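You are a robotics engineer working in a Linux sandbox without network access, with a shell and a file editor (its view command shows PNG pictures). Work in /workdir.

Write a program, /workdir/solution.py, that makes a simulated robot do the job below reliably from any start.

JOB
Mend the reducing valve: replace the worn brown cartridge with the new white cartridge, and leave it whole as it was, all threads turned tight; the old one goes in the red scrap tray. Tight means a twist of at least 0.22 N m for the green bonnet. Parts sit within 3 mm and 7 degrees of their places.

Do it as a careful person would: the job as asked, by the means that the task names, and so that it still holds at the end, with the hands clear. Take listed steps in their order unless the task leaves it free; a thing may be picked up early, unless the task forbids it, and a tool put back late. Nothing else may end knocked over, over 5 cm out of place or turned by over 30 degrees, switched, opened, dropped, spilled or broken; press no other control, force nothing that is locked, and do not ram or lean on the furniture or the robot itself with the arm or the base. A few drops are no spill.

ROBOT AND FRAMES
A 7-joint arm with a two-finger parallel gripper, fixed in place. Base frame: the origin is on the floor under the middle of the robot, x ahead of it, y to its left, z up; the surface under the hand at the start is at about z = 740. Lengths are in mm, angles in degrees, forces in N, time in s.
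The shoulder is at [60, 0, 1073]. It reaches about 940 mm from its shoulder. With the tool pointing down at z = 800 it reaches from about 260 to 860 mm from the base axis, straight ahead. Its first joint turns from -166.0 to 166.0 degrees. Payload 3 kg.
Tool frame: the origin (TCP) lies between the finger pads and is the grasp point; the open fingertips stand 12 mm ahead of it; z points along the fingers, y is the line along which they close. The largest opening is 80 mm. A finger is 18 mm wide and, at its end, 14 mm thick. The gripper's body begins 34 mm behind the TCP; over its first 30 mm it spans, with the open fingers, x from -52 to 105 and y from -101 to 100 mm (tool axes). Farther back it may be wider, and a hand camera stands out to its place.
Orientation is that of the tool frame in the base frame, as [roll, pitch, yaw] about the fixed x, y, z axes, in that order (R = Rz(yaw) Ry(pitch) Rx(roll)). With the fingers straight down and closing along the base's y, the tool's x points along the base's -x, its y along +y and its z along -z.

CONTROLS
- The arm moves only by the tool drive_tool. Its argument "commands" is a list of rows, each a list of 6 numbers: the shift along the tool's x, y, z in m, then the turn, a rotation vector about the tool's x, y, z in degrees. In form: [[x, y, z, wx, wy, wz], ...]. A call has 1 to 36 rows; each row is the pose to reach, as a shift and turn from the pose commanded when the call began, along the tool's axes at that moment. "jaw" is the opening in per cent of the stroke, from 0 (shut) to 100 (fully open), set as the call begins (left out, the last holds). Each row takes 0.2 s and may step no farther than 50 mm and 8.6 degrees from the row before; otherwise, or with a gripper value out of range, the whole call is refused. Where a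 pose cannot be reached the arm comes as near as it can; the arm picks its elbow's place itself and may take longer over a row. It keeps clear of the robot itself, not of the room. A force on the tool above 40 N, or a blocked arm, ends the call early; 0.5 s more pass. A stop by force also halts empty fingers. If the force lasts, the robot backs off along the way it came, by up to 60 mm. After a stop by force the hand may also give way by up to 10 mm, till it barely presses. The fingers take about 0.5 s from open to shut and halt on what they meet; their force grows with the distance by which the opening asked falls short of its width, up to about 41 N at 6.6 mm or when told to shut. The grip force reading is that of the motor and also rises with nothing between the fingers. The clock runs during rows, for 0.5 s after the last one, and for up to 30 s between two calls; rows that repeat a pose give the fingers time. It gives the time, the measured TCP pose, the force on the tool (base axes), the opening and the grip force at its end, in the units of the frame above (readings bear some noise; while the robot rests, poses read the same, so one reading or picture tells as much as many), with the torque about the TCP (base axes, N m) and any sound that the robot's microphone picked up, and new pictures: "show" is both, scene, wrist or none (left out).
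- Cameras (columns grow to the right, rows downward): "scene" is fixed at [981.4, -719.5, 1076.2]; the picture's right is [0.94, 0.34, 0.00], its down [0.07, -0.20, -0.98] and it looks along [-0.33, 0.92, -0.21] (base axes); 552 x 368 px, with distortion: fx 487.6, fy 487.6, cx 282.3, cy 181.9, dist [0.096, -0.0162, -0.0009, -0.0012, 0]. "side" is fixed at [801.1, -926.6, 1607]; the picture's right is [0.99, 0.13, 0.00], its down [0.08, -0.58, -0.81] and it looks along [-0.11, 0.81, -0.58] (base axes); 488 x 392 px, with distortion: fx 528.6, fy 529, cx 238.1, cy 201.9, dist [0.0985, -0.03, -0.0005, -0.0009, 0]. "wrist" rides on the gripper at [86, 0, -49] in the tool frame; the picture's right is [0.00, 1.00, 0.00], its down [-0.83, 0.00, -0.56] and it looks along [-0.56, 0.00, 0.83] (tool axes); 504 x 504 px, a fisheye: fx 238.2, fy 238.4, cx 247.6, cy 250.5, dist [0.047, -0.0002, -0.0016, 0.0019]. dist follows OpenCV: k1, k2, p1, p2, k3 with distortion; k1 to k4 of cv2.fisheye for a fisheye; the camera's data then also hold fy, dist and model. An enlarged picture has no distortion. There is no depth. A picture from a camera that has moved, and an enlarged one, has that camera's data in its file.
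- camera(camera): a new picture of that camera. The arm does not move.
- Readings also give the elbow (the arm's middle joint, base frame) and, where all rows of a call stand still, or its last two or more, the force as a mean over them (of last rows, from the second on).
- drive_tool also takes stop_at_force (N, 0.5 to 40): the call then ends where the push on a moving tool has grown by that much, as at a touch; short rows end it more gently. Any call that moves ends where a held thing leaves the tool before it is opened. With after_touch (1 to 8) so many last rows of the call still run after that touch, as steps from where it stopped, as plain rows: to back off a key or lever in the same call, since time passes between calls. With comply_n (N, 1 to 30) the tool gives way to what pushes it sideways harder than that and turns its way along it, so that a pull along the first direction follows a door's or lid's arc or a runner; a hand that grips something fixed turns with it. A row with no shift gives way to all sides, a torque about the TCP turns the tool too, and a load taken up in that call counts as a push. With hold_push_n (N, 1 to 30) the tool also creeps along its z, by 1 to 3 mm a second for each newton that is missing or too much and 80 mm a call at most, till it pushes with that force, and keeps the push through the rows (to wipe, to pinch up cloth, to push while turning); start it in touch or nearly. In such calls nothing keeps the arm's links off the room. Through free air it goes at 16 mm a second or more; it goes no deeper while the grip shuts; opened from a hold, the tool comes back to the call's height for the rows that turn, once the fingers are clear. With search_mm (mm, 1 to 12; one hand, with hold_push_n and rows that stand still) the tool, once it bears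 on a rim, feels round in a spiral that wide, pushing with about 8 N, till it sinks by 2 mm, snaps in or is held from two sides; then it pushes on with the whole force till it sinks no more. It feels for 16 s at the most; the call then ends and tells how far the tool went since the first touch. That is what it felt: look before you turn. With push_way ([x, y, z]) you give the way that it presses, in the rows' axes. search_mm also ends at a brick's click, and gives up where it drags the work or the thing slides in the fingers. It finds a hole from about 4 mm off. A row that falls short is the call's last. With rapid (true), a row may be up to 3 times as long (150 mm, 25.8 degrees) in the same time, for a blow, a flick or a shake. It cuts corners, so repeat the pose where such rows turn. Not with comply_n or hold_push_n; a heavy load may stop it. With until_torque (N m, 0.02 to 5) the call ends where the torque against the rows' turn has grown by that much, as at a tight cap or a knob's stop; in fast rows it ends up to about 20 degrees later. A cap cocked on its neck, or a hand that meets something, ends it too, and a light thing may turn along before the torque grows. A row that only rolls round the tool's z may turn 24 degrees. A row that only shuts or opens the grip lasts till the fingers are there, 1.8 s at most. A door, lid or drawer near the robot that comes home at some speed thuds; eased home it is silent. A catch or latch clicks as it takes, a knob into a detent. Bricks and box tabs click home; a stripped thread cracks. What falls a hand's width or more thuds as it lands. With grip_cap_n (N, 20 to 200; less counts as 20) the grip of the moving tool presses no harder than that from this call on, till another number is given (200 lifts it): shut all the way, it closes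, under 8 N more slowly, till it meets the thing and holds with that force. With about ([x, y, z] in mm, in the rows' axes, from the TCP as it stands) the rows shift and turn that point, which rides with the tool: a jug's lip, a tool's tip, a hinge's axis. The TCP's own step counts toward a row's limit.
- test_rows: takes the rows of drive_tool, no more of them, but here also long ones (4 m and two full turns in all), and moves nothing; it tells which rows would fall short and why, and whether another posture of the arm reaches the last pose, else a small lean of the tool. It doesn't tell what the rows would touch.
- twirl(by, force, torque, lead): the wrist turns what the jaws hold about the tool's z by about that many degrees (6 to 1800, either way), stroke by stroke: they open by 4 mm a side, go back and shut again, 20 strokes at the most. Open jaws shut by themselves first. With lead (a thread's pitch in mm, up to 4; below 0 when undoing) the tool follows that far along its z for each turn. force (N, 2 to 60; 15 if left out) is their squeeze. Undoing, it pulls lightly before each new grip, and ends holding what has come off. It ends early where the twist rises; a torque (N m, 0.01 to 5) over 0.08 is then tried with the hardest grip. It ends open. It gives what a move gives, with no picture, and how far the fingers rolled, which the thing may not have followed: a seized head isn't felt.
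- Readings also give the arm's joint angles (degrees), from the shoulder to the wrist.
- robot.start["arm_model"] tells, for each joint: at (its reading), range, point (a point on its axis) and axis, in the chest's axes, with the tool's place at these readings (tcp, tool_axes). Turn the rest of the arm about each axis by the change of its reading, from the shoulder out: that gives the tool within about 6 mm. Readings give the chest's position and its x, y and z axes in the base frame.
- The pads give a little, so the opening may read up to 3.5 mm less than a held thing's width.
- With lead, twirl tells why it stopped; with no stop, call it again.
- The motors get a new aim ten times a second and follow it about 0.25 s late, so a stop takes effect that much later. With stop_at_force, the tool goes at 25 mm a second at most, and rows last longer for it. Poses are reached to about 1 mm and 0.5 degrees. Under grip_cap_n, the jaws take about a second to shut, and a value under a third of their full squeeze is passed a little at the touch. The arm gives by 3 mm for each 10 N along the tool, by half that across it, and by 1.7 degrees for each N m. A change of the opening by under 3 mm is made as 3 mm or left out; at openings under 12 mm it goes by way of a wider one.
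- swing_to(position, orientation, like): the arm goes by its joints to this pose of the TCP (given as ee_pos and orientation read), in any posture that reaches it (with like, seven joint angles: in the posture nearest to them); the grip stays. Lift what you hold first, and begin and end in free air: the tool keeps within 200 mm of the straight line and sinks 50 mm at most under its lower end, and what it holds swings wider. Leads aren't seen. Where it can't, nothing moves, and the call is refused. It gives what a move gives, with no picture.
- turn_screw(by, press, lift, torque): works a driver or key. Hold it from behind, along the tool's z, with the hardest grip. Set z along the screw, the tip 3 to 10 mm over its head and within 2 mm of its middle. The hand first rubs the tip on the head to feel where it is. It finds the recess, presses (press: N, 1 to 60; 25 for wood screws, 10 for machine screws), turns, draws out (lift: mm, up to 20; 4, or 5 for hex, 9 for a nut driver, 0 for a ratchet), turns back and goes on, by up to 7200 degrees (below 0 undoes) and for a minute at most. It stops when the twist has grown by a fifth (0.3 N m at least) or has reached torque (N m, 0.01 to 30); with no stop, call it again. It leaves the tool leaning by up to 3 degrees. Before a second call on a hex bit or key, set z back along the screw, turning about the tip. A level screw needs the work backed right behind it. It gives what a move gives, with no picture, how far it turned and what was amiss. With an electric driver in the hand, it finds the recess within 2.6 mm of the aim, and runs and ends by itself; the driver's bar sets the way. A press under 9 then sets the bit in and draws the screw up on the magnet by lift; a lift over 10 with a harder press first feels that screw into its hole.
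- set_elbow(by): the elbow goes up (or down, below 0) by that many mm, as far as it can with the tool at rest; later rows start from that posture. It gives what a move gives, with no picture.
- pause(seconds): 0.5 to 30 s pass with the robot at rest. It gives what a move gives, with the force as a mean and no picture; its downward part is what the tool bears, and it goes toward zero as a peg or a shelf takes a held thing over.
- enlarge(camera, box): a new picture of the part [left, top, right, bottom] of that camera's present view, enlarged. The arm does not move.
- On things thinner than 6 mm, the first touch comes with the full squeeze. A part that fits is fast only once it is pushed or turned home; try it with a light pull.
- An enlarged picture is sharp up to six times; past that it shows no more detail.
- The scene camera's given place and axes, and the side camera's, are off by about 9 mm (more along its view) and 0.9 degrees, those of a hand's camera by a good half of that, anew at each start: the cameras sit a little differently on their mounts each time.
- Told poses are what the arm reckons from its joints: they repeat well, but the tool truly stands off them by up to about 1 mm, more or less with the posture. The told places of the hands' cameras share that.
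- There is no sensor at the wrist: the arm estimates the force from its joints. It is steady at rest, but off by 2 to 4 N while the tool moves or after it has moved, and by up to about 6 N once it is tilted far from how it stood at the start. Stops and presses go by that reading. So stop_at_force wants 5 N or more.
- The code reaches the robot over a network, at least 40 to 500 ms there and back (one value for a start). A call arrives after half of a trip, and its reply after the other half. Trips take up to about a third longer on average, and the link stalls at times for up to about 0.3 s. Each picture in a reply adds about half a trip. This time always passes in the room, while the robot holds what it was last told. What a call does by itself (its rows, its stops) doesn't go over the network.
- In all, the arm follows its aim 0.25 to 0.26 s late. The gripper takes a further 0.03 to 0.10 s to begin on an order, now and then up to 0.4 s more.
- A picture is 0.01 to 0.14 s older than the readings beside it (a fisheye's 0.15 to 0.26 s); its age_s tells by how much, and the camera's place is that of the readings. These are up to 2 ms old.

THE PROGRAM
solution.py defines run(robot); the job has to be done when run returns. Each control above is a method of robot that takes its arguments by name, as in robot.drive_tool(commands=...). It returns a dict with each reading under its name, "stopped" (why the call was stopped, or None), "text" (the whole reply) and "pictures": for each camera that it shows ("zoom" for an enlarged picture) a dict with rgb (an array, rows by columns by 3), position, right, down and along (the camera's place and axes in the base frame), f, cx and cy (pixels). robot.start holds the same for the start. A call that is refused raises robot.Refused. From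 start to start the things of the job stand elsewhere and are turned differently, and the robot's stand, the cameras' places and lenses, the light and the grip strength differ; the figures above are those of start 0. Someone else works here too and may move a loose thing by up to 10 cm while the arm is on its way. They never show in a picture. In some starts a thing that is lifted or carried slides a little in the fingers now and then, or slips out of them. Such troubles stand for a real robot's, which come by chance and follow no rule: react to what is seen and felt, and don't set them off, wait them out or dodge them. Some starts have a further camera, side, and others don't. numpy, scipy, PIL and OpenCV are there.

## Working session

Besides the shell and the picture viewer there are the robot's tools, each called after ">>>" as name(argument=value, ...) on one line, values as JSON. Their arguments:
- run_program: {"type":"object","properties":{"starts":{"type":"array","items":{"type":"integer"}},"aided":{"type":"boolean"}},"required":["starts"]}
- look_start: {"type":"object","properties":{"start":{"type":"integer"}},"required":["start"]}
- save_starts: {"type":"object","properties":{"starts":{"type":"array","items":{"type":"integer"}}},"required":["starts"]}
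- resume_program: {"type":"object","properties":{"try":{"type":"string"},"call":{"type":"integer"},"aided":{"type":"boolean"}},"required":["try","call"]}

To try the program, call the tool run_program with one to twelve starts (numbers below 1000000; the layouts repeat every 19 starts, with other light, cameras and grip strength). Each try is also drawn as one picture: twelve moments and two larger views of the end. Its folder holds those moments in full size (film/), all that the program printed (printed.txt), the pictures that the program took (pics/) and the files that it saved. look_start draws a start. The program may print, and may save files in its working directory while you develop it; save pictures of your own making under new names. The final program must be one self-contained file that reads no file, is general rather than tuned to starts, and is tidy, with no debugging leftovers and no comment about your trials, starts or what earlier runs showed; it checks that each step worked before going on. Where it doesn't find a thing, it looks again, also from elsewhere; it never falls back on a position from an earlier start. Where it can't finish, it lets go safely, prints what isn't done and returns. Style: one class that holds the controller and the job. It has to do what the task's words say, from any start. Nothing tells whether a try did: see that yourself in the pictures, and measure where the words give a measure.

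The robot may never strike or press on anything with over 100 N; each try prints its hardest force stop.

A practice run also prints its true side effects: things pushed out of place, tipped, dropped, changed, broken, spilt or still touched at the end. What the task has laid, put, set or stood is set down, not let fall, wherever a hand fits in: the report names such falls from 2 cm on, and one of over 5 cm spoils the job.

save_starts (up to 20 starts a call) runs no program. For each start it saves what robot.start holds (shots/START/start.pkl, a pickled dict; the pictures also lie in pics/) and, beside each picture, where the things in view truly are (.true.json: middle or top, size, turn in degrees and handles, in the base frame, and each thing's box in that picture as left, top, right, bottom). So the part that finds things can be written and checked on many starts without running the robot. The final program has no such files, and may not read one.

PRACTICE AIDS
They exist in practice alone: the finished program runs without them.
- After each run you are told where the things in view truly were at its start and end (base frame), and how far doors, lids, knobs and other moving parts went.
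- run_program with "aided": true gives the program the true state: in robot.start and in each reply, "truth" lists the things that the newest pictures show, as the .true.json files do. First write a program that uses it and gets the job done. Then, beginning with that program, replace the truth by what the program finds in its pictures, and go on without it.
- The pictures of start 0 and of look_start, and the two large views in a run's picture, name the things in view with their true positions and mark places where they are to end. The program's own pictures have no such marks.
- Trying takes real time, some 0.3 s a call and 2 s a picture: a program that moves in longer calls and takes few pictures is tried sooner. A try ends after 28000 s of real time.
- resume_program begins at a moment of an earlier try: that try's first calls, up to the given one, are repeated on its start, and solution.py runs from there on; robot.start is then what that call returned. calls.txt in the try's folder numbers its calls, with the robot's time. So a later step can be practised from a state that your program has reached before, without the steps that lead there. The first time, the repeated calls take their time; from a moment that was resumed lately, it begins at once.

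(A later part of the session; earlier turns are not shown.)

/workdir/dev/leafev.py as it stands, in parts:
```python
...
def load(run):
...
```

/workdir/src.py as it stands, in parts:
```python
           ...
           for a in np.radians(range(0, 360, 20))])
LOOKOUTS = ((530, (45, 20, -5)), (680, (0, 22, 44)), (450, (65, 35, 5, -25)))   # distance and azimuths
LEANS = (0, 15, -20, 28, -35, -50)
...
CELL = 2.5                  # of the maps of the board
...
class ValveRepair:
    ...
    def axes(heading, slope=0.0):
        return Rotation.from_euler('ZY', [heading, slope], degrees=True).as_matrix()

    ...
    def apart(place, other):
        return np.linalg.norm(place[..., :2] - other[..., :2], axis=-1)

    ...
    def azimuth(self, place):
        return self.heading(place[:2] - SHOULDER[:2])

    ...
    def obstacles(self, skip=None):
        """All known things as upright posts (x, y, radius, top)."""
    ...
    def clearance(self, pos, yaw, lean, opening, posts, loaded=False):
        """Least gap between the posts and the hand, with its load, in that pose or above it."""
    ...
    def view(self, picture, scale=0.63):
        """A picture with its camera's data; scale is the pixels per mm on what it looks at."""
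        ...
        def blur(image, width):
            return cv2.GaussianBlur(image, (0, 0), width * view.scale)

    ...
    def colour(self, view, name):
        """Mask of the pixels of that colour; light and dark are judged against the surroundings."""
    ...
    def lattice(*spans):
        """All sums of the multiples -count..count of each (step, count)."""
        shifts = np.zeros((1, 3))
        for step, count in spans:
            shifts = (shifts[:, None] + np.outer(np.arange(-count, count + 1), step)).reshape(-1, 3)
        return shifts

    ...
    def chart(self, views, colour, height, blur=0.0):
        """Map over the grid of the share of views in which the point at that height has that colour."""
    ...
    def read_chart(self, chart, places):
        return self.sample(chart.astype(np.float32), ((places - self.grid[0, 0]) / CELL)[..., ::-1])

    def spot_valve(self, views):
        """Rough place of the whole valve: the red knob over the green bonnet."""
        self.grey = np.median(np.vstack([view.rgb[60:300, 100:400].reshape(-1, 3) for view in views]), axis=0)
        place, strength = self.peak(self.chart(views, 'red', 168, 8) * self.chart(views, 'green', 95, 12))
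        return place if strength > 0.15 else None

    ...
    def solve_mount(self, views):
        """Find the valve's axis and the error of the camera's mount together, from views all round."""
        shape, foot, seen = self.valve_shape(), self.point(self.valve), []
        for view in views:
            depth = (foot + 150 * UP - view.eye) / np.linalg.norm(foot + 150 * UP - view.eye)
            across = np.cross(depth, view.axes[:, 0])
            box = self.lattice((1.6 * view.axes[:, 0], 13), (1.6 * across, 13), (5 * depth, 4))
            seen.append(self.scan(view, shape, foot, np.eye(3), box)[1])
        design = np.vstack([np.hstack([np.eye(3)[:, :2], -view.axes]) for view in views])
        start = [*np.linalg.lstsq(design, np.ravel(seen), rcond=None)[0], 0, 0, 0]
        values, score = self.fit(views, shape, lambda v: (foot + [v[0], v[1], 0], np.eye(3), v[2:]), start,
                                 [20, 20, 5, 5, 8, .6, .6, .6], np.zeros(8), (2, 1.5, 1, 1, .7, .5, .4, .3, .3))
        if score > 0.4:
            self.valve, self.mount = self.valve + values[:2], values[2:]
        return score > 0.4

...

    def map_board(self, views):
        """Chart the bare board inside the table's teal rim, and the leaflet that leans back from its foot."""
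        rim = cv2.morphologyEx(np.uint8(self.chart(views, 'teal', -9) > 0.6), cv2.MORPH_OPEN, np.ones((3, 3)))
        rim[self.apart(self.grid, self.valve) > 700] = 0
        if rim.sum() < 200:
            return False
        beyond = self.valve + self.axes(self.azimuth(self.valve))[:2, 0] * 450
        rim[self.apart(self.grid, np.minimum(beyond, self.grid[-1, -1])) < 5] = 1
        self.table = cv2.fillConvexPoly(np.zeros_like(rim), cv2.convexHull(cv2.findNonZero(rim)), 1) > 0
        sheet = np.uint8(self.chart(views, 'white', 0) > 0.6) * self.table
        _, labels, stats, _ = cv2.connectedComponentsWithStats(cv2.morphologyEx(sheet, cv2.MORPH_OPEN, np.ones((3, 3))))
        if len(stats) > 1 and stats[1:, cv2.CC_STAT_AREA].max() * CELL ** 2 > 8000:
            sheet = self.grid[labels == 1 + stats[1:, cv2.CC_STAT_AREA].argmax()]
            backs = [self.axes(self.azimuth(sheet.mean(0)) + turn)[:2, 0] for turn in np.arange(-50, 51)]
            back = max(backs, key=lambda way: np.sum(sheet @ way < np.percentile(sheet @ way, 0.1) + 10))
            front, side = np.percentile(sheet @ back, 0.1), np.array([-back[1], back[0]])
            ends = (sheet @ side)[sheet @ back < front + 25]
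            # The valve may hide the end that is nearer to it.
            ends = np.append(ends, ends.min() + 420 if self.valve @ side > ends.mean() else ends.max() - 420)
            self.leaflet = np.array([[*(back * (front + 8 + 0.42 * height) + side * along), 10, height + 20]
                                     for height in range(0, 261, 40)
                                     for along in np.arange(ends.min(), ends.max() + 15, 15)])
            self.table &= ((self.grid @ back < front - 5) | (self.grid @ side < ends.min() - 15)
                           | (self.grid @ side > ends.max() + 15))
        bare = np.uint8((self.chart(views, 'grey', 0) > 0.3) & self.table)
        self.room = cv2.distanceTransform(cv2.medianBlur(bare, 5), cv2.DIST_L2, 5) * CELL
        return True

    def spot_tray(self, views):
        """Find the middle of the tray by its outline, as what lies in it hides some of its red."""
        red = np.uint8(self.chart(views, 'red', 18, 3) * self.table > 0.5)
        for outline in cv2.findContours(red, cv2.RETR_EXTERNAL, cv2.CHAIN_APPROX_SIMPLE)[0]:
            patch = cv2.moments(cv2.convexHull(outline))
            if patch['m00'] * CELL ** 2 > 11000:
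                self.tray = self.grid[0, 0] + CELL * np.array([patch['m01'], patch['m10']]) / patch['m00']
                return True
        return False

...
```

```bash
cd /workdir && sed -n 74,100p runs/040_start113/log.txt | cut -c1-330; sed -n 148,158p runs/040_start113/calls.txt | cut -c1-400; ls runs/040_start113/film
```

```text
137  309 SET_DOWN [650.   87.5 749. ] 23.4 0.0
139  317    drive {'stop_at_force': 7.0} 22 [649.3, 87.2, 778.1] [179.8, 0.0, -156.3] F [-0.6, -1.6, 3.0] M [0.16, -0.14, 0.12] gap 23.0 41.0 in row 12: the force on the tool changed by as much as was asked; t []
143  322  locate spring 1 [647.8  86.9 749. ] shift [-2.2 -0.6 -0. ] score 0.77 true [649.  87. 749.] tilt 0 ERR [-1.2 -0.1 -0. ]
143  322 PULL_OFF slip
145  327  locate body 1 [656.6 260.9 749. ] shift [-0.9 -0.3  0. ] score 0.73 true [658. 261. 749.] tilt 0 ERR [-1.4 -0.1  0. ]
145  327 PICK slip
145  327  take slip [657.6 261.2 843.5] rating 12.0 room 12.0 yaw 69 lean 0 w 43.8 open 64 sq 1 pr 1
150  335  grip slip True 44.0 40.7 F [1.2, -1.9, 1.9] off [-0.2  0.3 -0.3] q [28.3, 35.1, -5.0, 103.8, 4.2, 41.1, -47.5]
150  335   holds [ 0.2 -0.  13.2] [ 0.  0. -1.] lean 0 True
152  341 PARK
152  341 SET_DOWN [625. 450. 749.] 128.5 0.0
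153  345 !! MOVED leaflet [684.0, 593.0, 882.0] -49.0 [687.0, 595.0, 882.0] -49.0
153  345    drive {} 18 [627.2, 452.5, 807.1] [-177.6, 0.2, -51.4] F [-0.8, 0.1, 2.4] M [-0.14, -0.25, -0.02] gap 44.0 40.7 in row 18: the force on the tool passed its limit at 40 N (the read []
153  345 !! in set_down RuntimeError the arm was stopped on its way
153  345 !! in park RuntimeError the arm was stopped on its way
153  345 PARK
153  345 SET_DOWN [475.  337.5 749. ] 129.1 0.0
155  352    drive {'stop_at_force': 7.0} 22 [475.2, 337.9, 762.3] [-179.9, 0.0, -50.9] F [0.4, -0.5, 2.7] M [0.04, 0.0, -0.08] gap 44.0 40.7 in row 11: the force on the tool changed by as much as was asked; t []
159  357  locate slip 1 [474.6 337.5 749. ] shift [-0.4  0.   0. ] score 0.75 true [475. 338. 749.] tilt 0 ERR [-0.4 -0.5  0. ]
159  357 PULL_OFF worn
161  362  locate body 1 [656.7 260.9 749. ] shift [-0.8 -0.3  0. ] score 0.68 true [658. 261. 749.] tilt 0 ERR [-1.3 -0.1  0. ]
161  362 PICK worn
161  362  take worn [657.6 261.2 851. ] rating 12.0 room 12.0 yaw 69 lean 0 w 13.0 open 33 sq 1 pr 1
166  371  grip worn True 13.0 41.0 F [0.2, 0.0, 2.3] off [-0.2 -0.2 -0.2] q [25.1, 34.2, -1.7, 103.9, 1.2, 41.8, -45.8]
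166  371   holds [-0.3 -0.  47.8] [ 0.  0. -1.] lean 0 True
168  376 SCRAP
170  380 SET_DOWN [445.7 482.2 753. ] 96.3 0.0
148 330.9 s drive_tool
149 333.3 s drive_tool
150 334.9 s drive_tool
151 338.7 s drive_tool
152 340.8 s drive_tool
153 345.2 s drive_tool
154 348.2 s drive_tool
155 351.8 s drive_tool
156 352.9 s drive_tool
157 355.5 s drive_tool
158 357.2 s drive_tool
00_0s.png
01_39s.png
02_63s.png
03_113s.png
04_147s.png
05_209s.png
06_263s.png
07_371s.png
08_464s.png
09_639s.png
10_751s.png
11_868s.png
```

```bash
cd /workdir && cat > dev/leafev2.py <<'E'
import sys; sys.path.insert(0,'/workdir/dev')
from leafev import *
run=sys.argv[1]
j,views,D=load(run); j.map_board(views)
T=np.unpackbits(D['table'])[:j.table.size].reshape(j.table.shape)
print((T!=j.table).sum(), T.sum(), j.table.sum(), D['valve'], D['grey'])
sheet=j.chart(views,'white',0)
im=np.hstack([np.dstack([T*255,j.table*255,sheet*255]).astype(np.uint8),np.dstack([sheet*255]*3).astype(np.uint8)])
cv2.imwrite('dev/o.png',np.vstack([cv2.resize(im,(1512,540)),np.hstack([v.rgb[...,::-1] for v in views])]))
posts=j.obstacles()
for z in (762,797,807,830): print(z,j.clearance(np.array([625,450,z]),128.5,0,44,posts))
print(j.leaflet[::30])
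E
python3 dev/leafev2.py runs/040_start113
```

```text
28518 75507 83127 [656.8 261. ] [101.  94.  93.]
762 -9.443128886100142
797 -9.443128886100142
807 -9.443128886100142
830 -9.443128886100142
[[754.4 377.7  10.   20. ]
 [767.1 388.6  10.   60. ]
 [779.9 399.5  10.  100. ]
 [792.6 410.5  10.  140. ]
 [805.4 421.4  10.  180. ]
 [818.1 432.4  10.  220. ]
 [830.9 443.3  10.  260. ]]
```

View /workdir/dev/o.png

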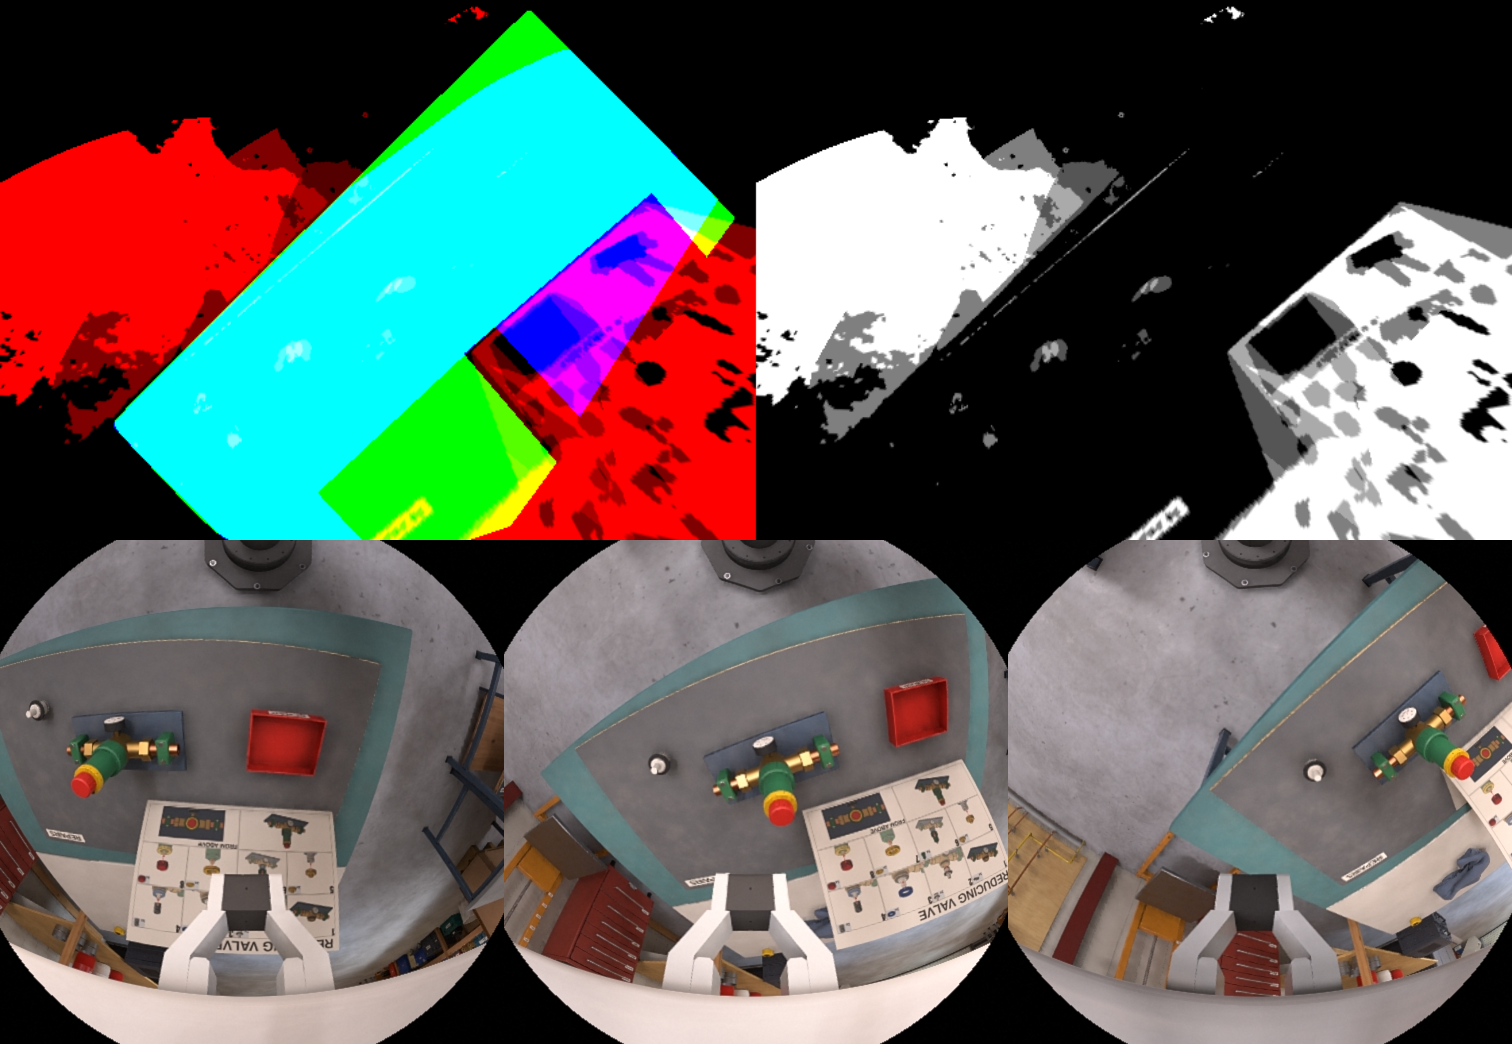

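```bash
cd /workdir && head -12 runs/040_start113/log.txt | cut -c1-250; cat runs/040_start113/pics/004_wrist.json; echo; cat > dev/leafev3.py <<'E'
import sys; sys.path.insert(0,'/workdir/dev')
from leafev import *
def one(run):
    j,views,D=load(run); j.map_board(views)
    T=np.unpackbits(D['table'])[:j.table.size].reshape(j.table.shape)
    return '%s %d'%(run,(T!=j.table).sum())
runs=[r for p in sys.argv[1:] for r in sorted(glob.glob('runs/'+p+'*'))]
for l in map(one,runs): print(l)
E
python3 dev/leafev3.py 040_ 039_
```

```text
 15   27 mount [0.4 1.5 4.6 0.8 0.  0.1] True score 0.64 true [658. 261. 749.] tilt 0 ERR [-1.3  0.   0. ]
 17   36    drive {'stop_at_force': 7.0} 16 [656.7, 261.3, 934.9] [179.9, 0.0, -111.3] F [-1.3, 1.3, 2.1] M [-0.15, -0.05, 0.11] gap 0.0 29.5 in row 12: the force on the tool changed by as much as was asked; t []
 18   37 calibrated True floor 748.9
 33   66 mount [ 0.4  1.2  4.6  0.7 -0.   0. ] True score 0.66 true [658. 261. 749.] tilt 0 ERR [-1.2 -0.  -0.1]
 35   75    drive {'stop_at_force': 7.0} 16 [657.4, 261.1, 935.0] [179.9, 0.2, -111.1] F [0.6, 0.2, 2.4] M [-0.19, 0.15, -0.04] gap 0.0 31.2 in row 12: the force on the tool changed by as much as was asked; t []
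 36   76 calibrated True floor 749.0
 36   76 FIND new
 36   76  sightings new [727.5  55.  780.2] [530.  627.5 780.2] [635.  512.5 780.2] [730.  500.  780.2] true [730.  55. 749.] tilt 0
 36   76 EXAMINE new [727.5  55.  780.2]
 42   93  pose new at [727.5  55.  780.2] -> [728.7  54.4 749.1] slope 0 head 71 score 0.76 true [730.  55. 749.] tilt 0 ERR [-1.3 -0.6  0. ] cpu 0.6
 42   93 PULL_OFF knob
 44  100  locate body 1 [656.9 261.2 749. ] shift [ 0.1  0.3 -0. ] score 0.71 true [658. 261. 749.] tilt 0 ERR [-1.1  0.2 -0. ]
{"position": [373.2, 313.8, 1167.5], "right": [-0.7073, 0.7069, -0.0014], "down": [0.5825, 0.5839, 0.5655], "along": [0.4006, 0.3992, -0.8247], "f": 238.2, "cx": 247.6, "cy": 250.5, "fy": 238.4, "dist": [0.047, -0.0002, -0.0016, 0.0019], "model": "fisheye", "age_s": 0.2}
runs/040_start107 0
runs/040_start108 0
runs/040_start109 0
runs/040_start110 0
runs/040_start111 0
runs/040_start112 0
runs/040_start113 28518
runs/040_start114 0
runs/040_start115 0
runs/040_start116 0
runs/040_start117 0
runs/040_start118 9118
runs/039_start100 0
runs/039_start101 0
runs/039_start102 0
runs/039_start103 0
runs/039_start104 0
runs/039_start105 0
runs/039_start106 0
runs/039_start95 0
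runs/039_start96 0
runs/039_start97 0
runs/039_start98 0
runs/039_start99 0
```

```bash
cd /workdir && cat > dev/leafev4.py <<'E'
import sys; sys.path.insert(0,'/workdir/dev')
from leafev import *
def one(run):
    j,views,D=load(run); ok=j.map_board(views)
    red = np.uint8(j.chart(views, 'red', 18, 3) * j.table > 0.5)
    A=sorted([cv2.moments(cv2.convexHull(o))['m00']*CELL**2 for o in cv2.findContours(red, cv2.RETR_EXTERNAL, cv2.CHAIN_APPROX_SIMPLE)[0]])[::-1][:3]
    s=j.spot_tray(views); t=D['T'].get('red scrap tray')
    return '%s %s %s %s err %s size %s'%(run,ok,s,np.round(A),j.tray-t['centre'][:2] if s else None,t['size'])
runs=[r for p in sys.argv[1:] for r in sorted(glob.glob('runs/'+p+'*'))]
for l in map(one,runs): print(l)
E
python3 dev/leafev4.py 040_ 039_ 038_ 036_
```

```text
runs/040_start107 True True [16341.] err [-1.1 -0.8] size [130.0, 110.0, 30.0]
runs/040_start108 True True [16453.] err [ 0.5 -1.9] size [130.0, 110.0, 30.0]
runs/040_start109 True True [15969.] err [-1.6 -0.2] size [130.0, 110.0, 30.0]
runs/040_start110 True True [16266.] err [ 2.1 -1.4] size [130.0, 110.0, 30.0]
runs/040_start111 True True [16569.] err [-1.2  1.1] size [130.0, 110.0, 30.0]
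runs/040_start112 True True [16731.] err [2.6 0.1] size [130.0, 110.0, 30.0]
runs/040_start113 True True [16491.] err [-0.7 -0.5] size [130.0, 110.0, 30.0]
runs/040_start114 True True [15869.] err [ 0.6 -2.5] size [130.0, 110.0, 30.0]
runs/040_start115 True True [16803.] err [-1.3 -1.1] size [130.0, 110.0, 30.0]
runs/040_start116 True True [16347.] err [ 0.3 -1.2] size [130.0, 110.0, 30.0]
runs/040_start117 True True [16356.] err [ 1.  -0.5] size [130.0, 110.0, 30.0]
runs/040_start118 True True [16603.] err [-0.8  2.3] size [130.0, 110.0, 30.0]
runs/039_start100 True True [16350.] err [-2.  -3.2] size [130.0, 110.0, 30.0]
runs/039_start101 True True [17047.] err [-2.2 -1.2] size [130.0, 110.0, 30.0]
runs/039_start102 True True [16556.] err [ 0.3 -0.5] size [130.0, 110.0, 30.0]
runs/039_start103 True True [17044.] err [-3.6 -0.5] size [130.0, 110.0, 30.0]
runs/039_start104 True True [15950.] err [0.2 1.9] size [130.0, 110.0, 30.0]
runs/039_start105 True True [16575.] err [ 1.6 -1.4] size [130.0, 110.0, 30.0]
runs/039_start106 True True [17053.] err [-4.  -1.8] size [130.0, 110.0, 30.0]
runs/039_start95 True True [16000.] err [0.3 2.3] size [130.0, 110.0, 30.0]
runs/039_start96 True True [16197.] err [-2.7 -0.7] size [130.0, 110.0, 30.0]
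runs/039_start97 True True [16247.] err [ 1.8 -1.9] size [130.0, 110.0, 30.0]
runs/039_start98 True True [16184.] err [ 1.  -0.2] size [130.0, 110.0, 30.0]
runs/039_start99 True True [16659.] err [1.7 1.7] size [130.0, 110.0, 30.0]
runs/038_start74 True True [16247.] err [ 0.  -1.9] size [130.0, 110.0, 30.0]
runs/038_start82 True True [17194.] err [-1.2 -1.9] size [130.0, 110.0, 30.0]
runs/038_start84 True True [16575.] err [-2.  -2.8] size [130.0, 110.0, 30.0]
runs/038_start86 True True [16825.] err [0.5 1.4] size [130.0, 110.0, 30.0]
runs/038_start87 True True [17428.] err [-1.1 -1. ] size [130.0, 110.0, 30.0]
runs/038_start88 True True [16441.] err [ 4.  -0.1] size [130.0, 110.0, 30.0]
runs/038_start89 True True [16506.] err [ 1.4 -0.5] size [130.0, 110.0, 30.0]
runs/038_start90 True True [15594.] err [-0.9 -1.6] size [130.0, 110.0, 30.0]
runs/038_start91 True True [16197.] err [-1.7 -0.2] size [130.0, 110.0, 30.0]
runs/038_start92 True True [16588.] err [-3.2  0.4] size [130.0, 110.0, 30.0]
runs/038_start93 True True [16041.] err [-1.6 -2.7] size [130.0, 110.0, 30.0]
runs/038_start94 True True [16738.] err [-1. -2.] size [130.0, 110.0, 30.0]
runs/036_start74 True True [16184.] err [-1.4 -1.7] size [130.0, 110.0, 30.0]
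runs/036_start75 True True [16525.] err [0.  1.5] size [130.0, 110.0, 30.0]
runs/036_start76 True True [16397.] err [-1.3 -0.1] size [130.0, 110.0, 30.0]
runs/036_start77 True True [16522.] err [-3.2 -0.7] size [130.0, 110.0, 30.0]
runs/036_start78 True True [15984.] err [-1.7 -2. ] size [130.0, 110.0, 30.0]
runs/036_start79 True True [15975.] err [ 0.3 -0.2] size [130.0, 110.0, 30.0]
runs/036_start80 True True [16097.] err [1.3 1. ] size [130.0, 110.0, 30.0]
runs/036_start81 True True [16791.] err [-1.7 -2. ] size [130.0, 110.0, 30.0]
runs/036_start82 True True [16956.] err [-1.1 -1.8] size [130.0, 110.0, 30.0]
runs/036_start83 True True [16044.] err [-3.8  1. ] size [130.0, 110.0, 30.0]
runs/036_start84 True True [16544.] err [-1.6 -3. ] size [130.0, 110.0, 30.0]
runs/036_start85 True True [16341.] err [2.9 0.6] size [130.0, 110.0, 30.0]
```

```bash
cd /workdir && cat > dev/leafev5.py <<'E'
import sys; sys.path.insert(0,'/workdir/dev')
from leafev import *
def one(run):
    j,views,D=load(run); g=j.grey; j.spot_valve(views)
    teal=j.chart(views,'teal',-9)
    rim = cv2.morphologyEx(np.uint8(teal > 0.6), cv2.MORPH_OPEN, np.ones((3, 3)))
    ok=j.map_board(views)
    red = np.uint8(j.chart(views, 'red', 18, 3) * (j.table if ok else 1) > 0.5)
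    A=sorted([cv2.moments(cv2.convexHull(o))['m00']*CELL**2 for o in cv2.findContours(red, cv2.RETR_EXTERNAL, cv2.CHAIN_APPROX_SIMPLE)[0]])[::-1][:3]
    # hsv of rim
    return '%s grey %s run %s rim %d ok %s table %s %s'%(run,j.grey,g,rim.sum(),ok,j.table.sum() if ok else None,np.round(A))
runs=[r for p in sys.argv[1:] for r in sorted(glob.glob('runs/'+p+'*'))]
for l in map(one,runs): print(l)
E
python3 dev/leafev5.py 040_ 039_ 038_ 036_
```

```text
runs/040_start107 grey [65. 67. 68.] run [65. 67. 68.] rim 19622 ok True table 80015 [16341.]
runs/040_start108 grey [107. 103.  97.] run [107. 103.  97.] rim 18942 ok True table 79384 [16453.]
runs/040_start109 grey [56. 59. 57.] run [56. 59. 57.] rim 18249 ok True table 77420 [15969.]
runs/040_start110 grey [70. 76. 83.] run [70. 76. 83.] rim 20514 ok True table 82829 [16266.]
runs/040_start111 grey [76. 75. 75.] run [76. 75. 75.] rim 22648 ok True table 80052 [16569.]
runs/040_start112 grey [69. 68. 66.] run [69. 68. 66.] rim 11623 ok True table 62743 [16731.]
runs/040_start113 grey [111. 108. 108.] run [101.  94.  93.] rim 20422 ok True table 72957 [1453.]
runs/040_start114 grey [83. 82. 84.] run [83. 82. 84.] rim 17303 ok True table 73119 [15869.]
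runs/040_start115 grey [77. 77. 80.] run [77. 77. 80.] rim 9704 ok True table 63719 [16803.]
runs/040_start116 grey [73. 71. 72.] run [73. 71. 72.] rim 18450 ok True table 77728 [16347.]
runs/040_start117 grey [72. 70. 67.] run [72. 70. 67.] rim 21308 ok True table 84065 [16356.]
runs/040_start118 grey [66. 66. 67.] run [58. 62. 63.] rim 17345 ok True table 77983 [16466.]
runs/039_start100 grey [110. 114. 116.] run [110. 114. 116.] rim 17891 ok True table 70462 [16350.]
runs/039_start101 grey [ 96.  99. 107.] run [ 96.  99. 107.] rim 14240 ok True table 74970 [17047.]
runs/039_start102 grey [70. 75. 77.] run [70. 75. 77.] rim 17109 ok True table 70481 [16556.]
runs/039_start103 grey [77. 75. 73.] run [77. 75. 73.] rim 16077 ok True table 74763 [17044.]
runs/039_start104 grey [88. 82. 80.] run [88. 82. 80.] rim 21937 ok True table 84421 [15950.]
runs/039_start105 grey [86. 83. 80.] run [86. 83. 80.] rim 16945 ok True table 76560 [16575.]
runs/039_start106 grey [67. 71. 70.] run [67. 71. 70.] rim 20549 ok True table 75002 [17053.]
runs/039_start95 grey [104.  99.  98.] run [104.  99.  98.] rim 16457 ok True table 72779 [16000.]
runs/039_start96 grey [86. 87. 93.] run [86. 87. 93.] rim 9485 ok True table 63442 [16197.]
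runs/039_start97 grey [73. 66. 65.] run [73. 66. 65.] rim 18066 ok True table 77306 [16247.]
runs/039_start98 grey [77. 73. 69.] run [77. 73. 69.] rim 21454 ok True table 84160 [16184.]
runs/039_start99 grey [56. 54. 54.] run [56. 54. 54.] rim 17759 ok True table 78811 [16659.]
runs/038_start74 grey [89. 86. 81.] run [89. 86. 81.] rim 11307 ok True table 62492 [16247.]
runs/038_start82 grey [72. 72. 68.] run [72. 72. 68.] rim 14037 ok True table 74638 [17194.]
runs/038_start84 grey [100. 100.  98.] run [100. 100.  98.] rim 15912 ok True table 74077 [16575.]
runs/038_start86 grey [76. 81. 83.] run [76. 81. 83.] rim 16132 ok True table 76760 [16825.]
runs/038_start87 grey [79. 81. 76.] run [79. 81. 76.] rim 21094 ok True table 74693 [17428.]
runs/038_start88 grey [78. 76. 72.] run [78. 76. 72.] rim 19946 ok True table 80189 [16441.]
runs/038_start89 grey [82. 81. 82.] run [82. 81. 82.] rim 19284 ok True table 79296 [16506.]
runs/038_start90 grey [115. 115. 115.] run [115. 115. 115.] rim 18763 ok True table 78072 [15594.]
runs/038_start91 grey [79. 82. 85.] run [79. 82. 85.] rim 20704 ok True table 82707 [16197.]
runs/038_start92 grey [67. 68. 67.] run [67. 68. 67.] rim 22921 ok True table 79752 [16588.]
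runs/038_start93 grey [79. 82. 81.] run [79. 82. 81.] rim 11037 ok True table 61944 [16041.]
runs/038_start94 grey [46. 57. 64.] run [46. 57. 64.] rim 20657 ok True table 82114 [16738.]
runs/036_start74 grey [89. 86. 81.] run [89. 86. 81.] rim 11114 ok True table 62382 [16184.]
runs/036_start75 grey [105. 105. 107.] run [105. 105. 107.] rim 20380 ok True table 83068 [16525.]
runs/036_start76 grey [66. 69. 66.] run [66. 69. 66.] rim 14022 ok True table 71149 [16397.]
runs/036_start77 grey [80. 81. 83.] run [80. 81. 83.] rim 9707 ok True table 63849 [16522.]
runs/036_start78 grey [80. 81. 83.] run [80. 81. 83.] rim 18330 ok True table 77446 [15984.]
runs/036_start79 grey [66. 68. 76.] run [66. 68. 76.] rim 21574 ok True table 84441 [15975.]
runs/036_start80 grey [99. 94. 88.] run [99. 94. 88.] rim 17286 ok True table 78076 [16097.]
runs/036_start81 grey [77. 83. 92.] run [77. 83. 92.] rim 17138 ok True table 70416 [16791.]
runs/036_start82 grey [73. 72. 67.] run [73. 72. 67.] rim 14516 ok True table 74852 [16956.]
runs/036_start83 grey [74. 84. 90.] run [74. 84. 90.] rim 17168 ok True table 70508 [16044.]
runs/036_start84 grey [101. 102. 100.] run [101. 102. 100.] rim 15646 ok True table 73763 [16544.]
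runs/036_start85 grey [74. 78. 79.] run [74. 78. 79.] rim 22128 ok True table 84283 [16341.]
```

```bash
cd /workdir && head -8 runs/040_start118/log.txt | cut -c1-250; cat > dev/leafev2.py <<'E'
import sys; sys.path.insert(0,'/workdir/dev')
from leafev import *
run=sys.argv[1]
j,views,D=load(run); j.spot_valve(views); j.map_board(views)
sheet=j.chart(views,'white',0)
im=np.hstack([np.dstack([j.chart(views,'teal',-9)*255,j.table*120,sheet*255]).astype(np.uint8),np.dstack([sheet*255]*3).astype(np.uint8)])
cv2.imwrite('dev/o.png',np.vstack([cv2.resize(im,(1512,540)),np.hstack([np.dstack([j.colour(v,'white')*255]*3) for v in views])]))
for v in views:
    print(v.rgb[420//2+130:360,150:200].reshape(-1,3).mean(0))
E
python3 dev/leafev2.py runs/040_start113
```

```text
 15   26 mount [0. 0. 0. 0. 0. 0.] False score 0.25 true [526. 252. 749.] tilt 0 ERR [-16. -12.   0.]
 15   26 calibrated False floor 749.0
 30   55 mount [ 1.8  6.5 11.1 -0.9  0.5  0.1] True score 0.61 true [526. 252. 749.] tilt 0 ERR [-0.5  0.6  0. ]
 32   62    drive {'stop_at_force': 7.0} 16 [525.4, 252.4, 935.1] [179.9, 0.0, -106.4] F [0.8, -0.7, 1.8] M [0.42, 0.04, -0.1] gap 0.0 21.0 in row 10: the force on the tool changed by as much as was asked; t []
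 33   64 calibrated True floor 749.1
 33   64 FIND new
 33   64  sightings new [730.   42.5 780.3] [415.  657.5 780.3] [475.  595.  780.3] [977.5 287.5 780.3] true [733.  40. 749.] tilt 0
 33   64 EXAMINE new [730.   42.5 780.3]
[175.7 157.8 145.8]
[ 99.4 115.7 114.5]
[72.2 54.5 44.9][ WARN:0@2.034] global loadsave.cpp:1063 imwrite_ Unsupported depth image for selected encoder is fallbacked to CV_8U.
```

View /workdir/dev/o.png

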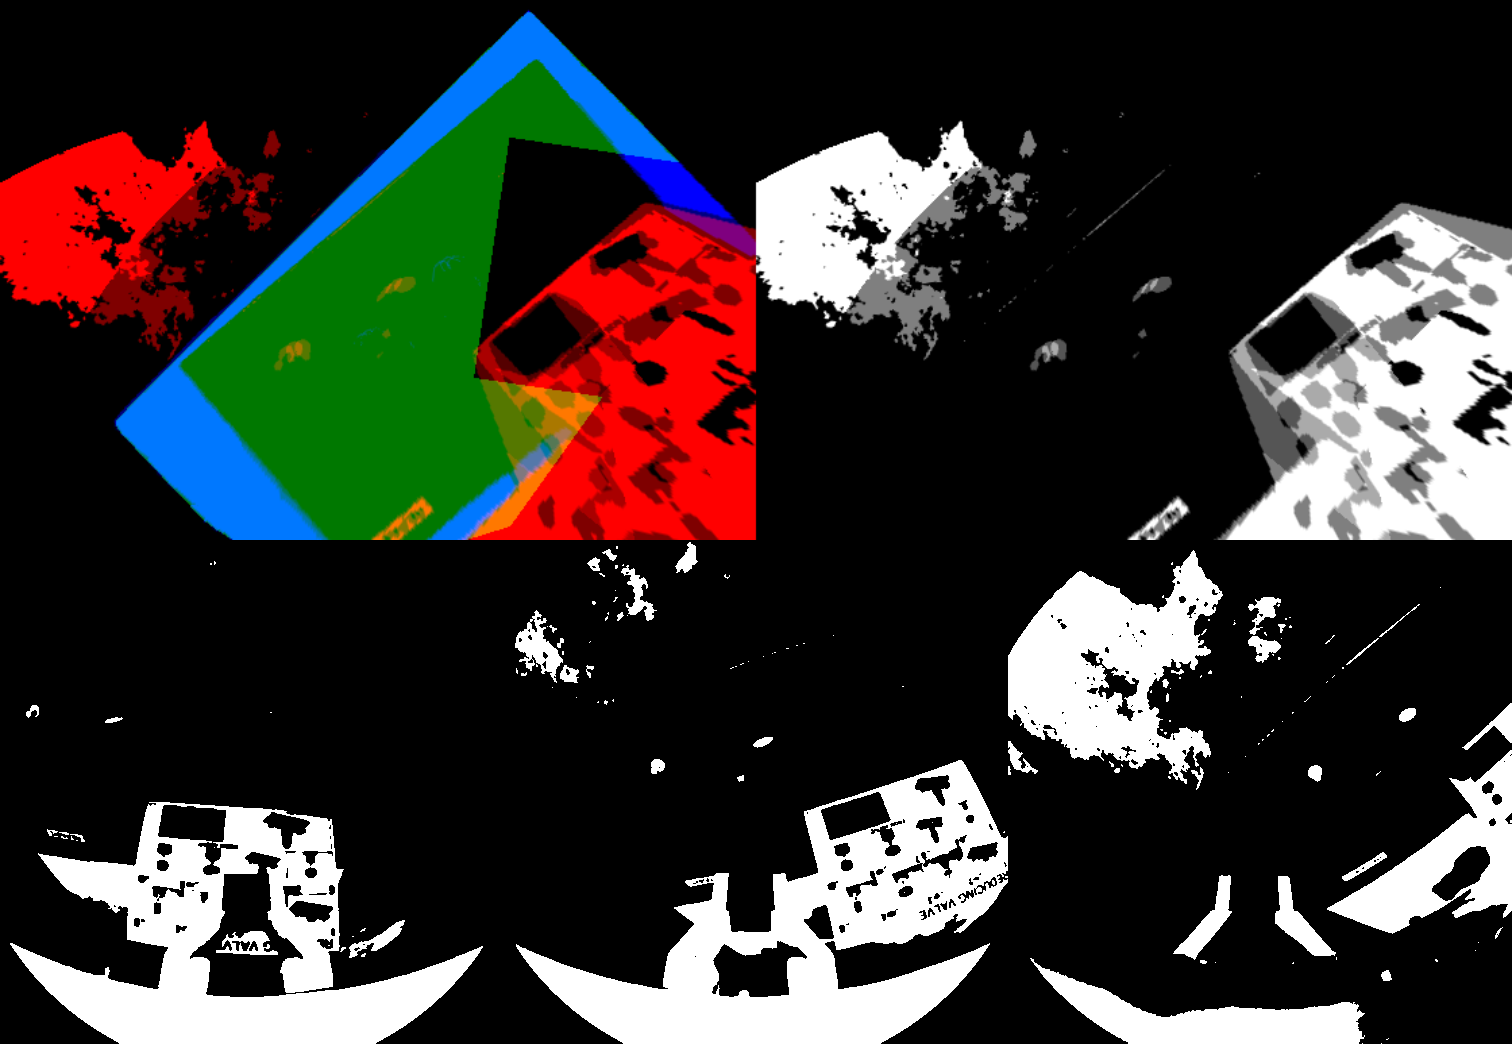

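```bash
cd /workdir && cp src.py dev/src_v2i.py && python3 - <<'E'
s=open('src.py').read()
a=s.index("    def map_board(self, views):"); b=s.index("    def spot_tray(self, views):")
new='''    def map_board(self, views):
        """Chart the bare board inside the table's teal rim."""
        rim = cv2.morphologyEx(np.uint8(self.chart(views, 'teal', -9) > 0.6), cv2.MORPH_OPEN, np.ones((3, 3)))
        rim[self.apart(self.grid, self.valve) > 700] = 0
        if rim.sum() < 200:
            return False
        beyond = self.valve + self.axes(self.azimuth(self.valve))[:2, 0] * 450
        rim[self.apart(self.grid, np.minimum(beyond, self.grid[-1, -1])) < 5] = 1
        self.table = cv2.fillConvexPoly(np.zeros_like(rim), cv2.convexHull(cv2.findNonZero(rim)), 1) > 0
        board = self.chart(views, 'grey', 0)
        self.map_leaflet(self.chart(views, 'white', 0) * self.table, board)
        self.room = cv2.distanceTransform(cv2.medianBlur(np.uint8(board * self.table > 0.3), 5), cv2.DIST_L2, 5) * CELL
        return True

    def map_leaflet(self, paper, board):
        """Find the leaflet, which leans back from its foot: a line with paper behind it and bare board before it."""
        def lines(heading):
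            back, side = self.axes(heading)[:2, :2].T
            places = self.valve + steps[:, None, None] * back + steps[:, None] * side
            edge = self.read_chart(paper, places + 5 * back) * self.read_chart(board - paper, places - 5 * back)
            return cv2.blur(edge, (int(LEAFLET / CELL), 3), borderType=cv2.BORDER_CONSTANT)

        steps, self.leaflet = np.arange(-550, 550, CELL), np.zeros((0, 4))
        heading = max(self.azimuth(self.valve) + np.arange(-80, 81), key=lambda heading: lines(heading).max())
        scores, (back, side) = lines(heading), self.axes(heading)[:2, :2].T
        if scores.max() > 0.2:
            row = scores.max(1).argmax()
            front, middles = self.valve + steps[row] * back, steps[scores[row] > 0.97 * scores.max()]
            low, high = middles.min() - LEAFLET / 2, middles.max() + LEAFLET / 2
            self.leaflet = np.array([[*(front + back * (8 + 0.42 * height) + side * along), 10, height + 20]
                                     for height in range(0, 261, 40) for along in np.linspace(low, high, 32)])
            behind, along = (self.grid - front) @ back, (self.grid - front) @ side
            self.table &= (behind < -5) | (along < low - 15) | (along > high + 15)

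'''
s=s[:a]+new+s[b:]
s=s.replace("""LOOKOUTS = (""","""LEAFLET = 420.0             # its width
LOOKOUTS = (""")
s=s.replace("box = self.lattice((1.6 * view.axes[:, 0], 13), (1.6 * across, 13), (5 * depth, 4))","box = self.lattice((1.6 * view.axes[:, 0], 20), (1.6 * across, 20), (5 * depth, 5))")
open('src.py','w').write(s)
E
cat > dev/leafev6.py <<'E'
import sys,time; sys.path.insert(0,'/workdir/dev')
from leafev import *
def rd(j,f):
    p=json.load(open(f)); p['rgb']=cv2.imread(f[:-4]+'png')[...,::-1]; return p
def ev(j,views,t):
    j.spot_valve(views); t0=time.time(); j.map_board(views); dt=time.time()-t0
    if not len(j.leaflet): return 'NO LEAFLET'
    e=j.leaflet[j.leaflet[:,3]==20][[0,-1],:2]
    a=np.radians(t['yaw']); u=np.array([np.cos(a),np.sin(a)]); v=np.array([-u[1],u[0]]); c=np.array(t['centre'][:2])
    if v@(c-[60,0])<0: v=-v
    return 'along %s front %s tray %s %.1fs'%(np.sort((e-c)@u),(e-c)@v,j.spot_tray(views),dt)
def one(run):
    j,views,D=load(run); t=D['T'].get('leaflet')
    out=run+' '+ev(j,views,t)
    if run[-3:] in('113','118'):
        out+='\n   second '+ev(j,[j.view(rd(j,f)) for f in sorted(glob.glob(run+'/pics/*_wrist.json'))[4:7]],t)
    return out
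runs=[r for p in sys.argv[1:] for r in sorted(glob.glob('runs/'+p+'*'))]
for l in Pool(2).map(one,runs): print(l)
E
python3 dev/leafev6.py 040_ 039_ 038_ 036_
```

```text
runs/040_start107 along [-235.2  222.3] front [-88.8 -87.5] tray True 2.5s
runs/040_start108 along [-227.   245.5] front [-85.3 -89.3] tray True 3.2s
runs/040_start109 along [-230.5  219.5] front [-90.2 -91.4] tray True 2.6s
runs/040_start110 along [-224.9  230.1] front [-88.2 -88.2] tray True 2.5s
runs/040_start111 along [-223.1  226.8] front [-84.  -92.8] tray True 2.4s
runs/040_start112 along [-226.   226.4] front [-91.5 -83.6] tray True 2.4s
runs/040_start113 along [-243.8  228.7] front [-87.9 -84.7] tray True 2.6s
   second along [-228.8  218.7] front [-87.8 -84.8] tray True 2.5s
runs/040_start114 along [-256.   223.9] front [-93.7 -89.2] tray True 2.3s
runs/040_start115 along [-248.8  216.2] front [-90.5 -85.9] tray True 2.6s
runs/040_start116 along [-221.7  228.3] front [-84.8 -88.5] tray True 3.1s
runs/040_start117 along [-223.4  229.1] front [-88.4 -89.4] tray True 3.2s
runs/040_start118 along [-233.7  231.2] front [-90.8 -86.6] tray True 3.0s
   second along [-227.5  222.5] front [-87.5 -91.2] tray True 2.5s
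runs/039_start100 along [-227.2  220.3] front [-92.3 -89.8] tray True 2.6s
runs/039_start101 along [-240.7  209.2] front [-86.5 -90. ] tray True 2.6s
runs/039_start102 along [-226.5  218.5] front [-90.  -88.7] tray True 2.5s
runs/039_start103 along [-229.   223.5] front [-92.4 -91.1] tray True 2.4s
runs/039_start104 along [-223.7  223.8] front [-87.6 -86.2] tray True 2.3s
runs/039_start105 along [-242.  223.] front [-90.9 -88.9] tray True 2.3s
runs/039_start106 along [-256.6  218.4] front [-91.2 -96.2] tray True 2.4s
runs/039_start95 along [-259.3  223.1] front [-81.5 -87.4] tray True 2.4s
runs/039_start96 along [-249.1  213.4] front [-90.6 -86. ] tray True 2.3s
runs/039_start97 along [-219.2  225.8] front [-86.8 -90.5] tray True 2.4s
runs/039_start98 along [-220.2  247.3] front [-86.1 -86.7] tray True 2.6s
runs/039_start99 along [-226.8  225.7] front [-89.2 -83.8] tray True 2.6s
runs/038_start74 along [-225.4  232. ] front [-92.7 -84.2] tray True 2.4s
runs/038_start82 along [-318.5  209. ] front [-90.6 -85.3] tray True 2.3s
runs/038_start84 along [-224.6  232.9] front [-90.7 -88.9] tray True 2.7s
runs/038_start86 along [-241.5  220.9] front [-93.8 -84.2] tray True 2.4s
runs/038_start87 along [-232.   245.5] front [-92.4 -97.4] tray True 2.3s
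runs/038_start88 along [-229.3  228.2] front [-88.  -86.5] tray True 2.5s
runs/038_start89 along [-236.  234.] front [-87.7 -84.4] tray True 2.8s
runs/038_start90 along [-228.3  221.7] front [-90.8 -90.7] tray True 2.5s
runs/038_start91 along [-239.1  215.9] front [-87.5 -88.5] tray True 2.9s
runs/038_start92 along [-228.4  216.6] front [-91.6 -92.8] tray True 2.2s
runs/038_start93 along [-230.8  219.2] front [-89.9 -88.6] tray True 3.2s
runs/038_start94 along [-243.8  221.2] front [-94.6 -91.6] tray True 2.5s
runs/036_start74 along [-230.4  229.5] front [-92.6 -84.1] tray True 2.7s
runs/036_start75 along [-244.5  223. ] front [-87.  -84.4] tray True 2.3s
runs/036_start76 along [-280.4  217.1] front [-89.1 -93.6] tray True 2.2s
runs/036_start77 along [-254.7  212.8] front [-90.2 -86. ] tray True 2.4s
runs/036_start78 along [-231.4  218.5] front [-87.5 -91. ] tray True 3.1s
runs/036_start79 along [-220.   272.4] front [-92.9 -85.3] tray True 2.6s
runs/036_start80 along [-228.7  223.8] front [-87.8 -83.7] tray True 2.4s
runs/036_start81 along [-229.5  220.5] front [-91.3 -90. ] tray True 2.2s
runs/036_start82 along [-265.6  211.9] front [-84.6 -88.2] tray True 3.0s
runs/036_start83 along [-229.4  218. ] front [-86.6 -94.1] tray True 2.5s
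runs/036_start84 along [-226.1  226.4] front [-89.9 -96. ] tray True 2.6s
runs/036_start85 along [-225.3  227.2] front [-86.3 -84.7] tray True 2.5s
```

```bash
cd /workdir && sed -i 's/steps\[scores\[row\] > 0.97 \* scores.max()\]/steps[scores[row] > 0.985 * scores.max()]/' src.py && ls runs | cut -c1-3 | sort | uniq -c | tail -16 | tr '\n' ' '; python3 dev/leafev6.py 040_ 039_ 038_ 036_ 033_ 032_ 031_ 029_ 028_ 2>&1 | awk '{gsub(/[\[\]]/," "); print}' > /tmp/l.txt; python3 - <<'E'
import re,numpy as np
A=[]
for l in open('/tmp/l.txt'):
    m=re.search(r'along\s+(\S+)\s+(\S+)\s+front\s+(\S+)\s+(\S+)\s+tray (\w+)',l)
    if not m or m[5]!='True': print(l.strip()); continue
    A.append([float(x) for x in m.groups()[:4]])
A=np.array(A); print(len(A)); print(np.percentile(A,[0,5,50,95,100],axis=0))
E
```

```text
      1 025       6 026      10 027       8 028      12 029      10 030       8 031       8 032       8 033      10 034      10 035      12 036       1 037      12 038      12 039      12 040 94
[[-310.5    202.7    -94.5    -97.3  ]
 [-256.195  208.295  -93.08   -93.775]
 [-223.35   215.3    -89.5    -88.4  ]
 [-215.13   227.8    -85.095  -83.865]
 [-212.3    262.4    -81.6    -81.9  ]]
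```

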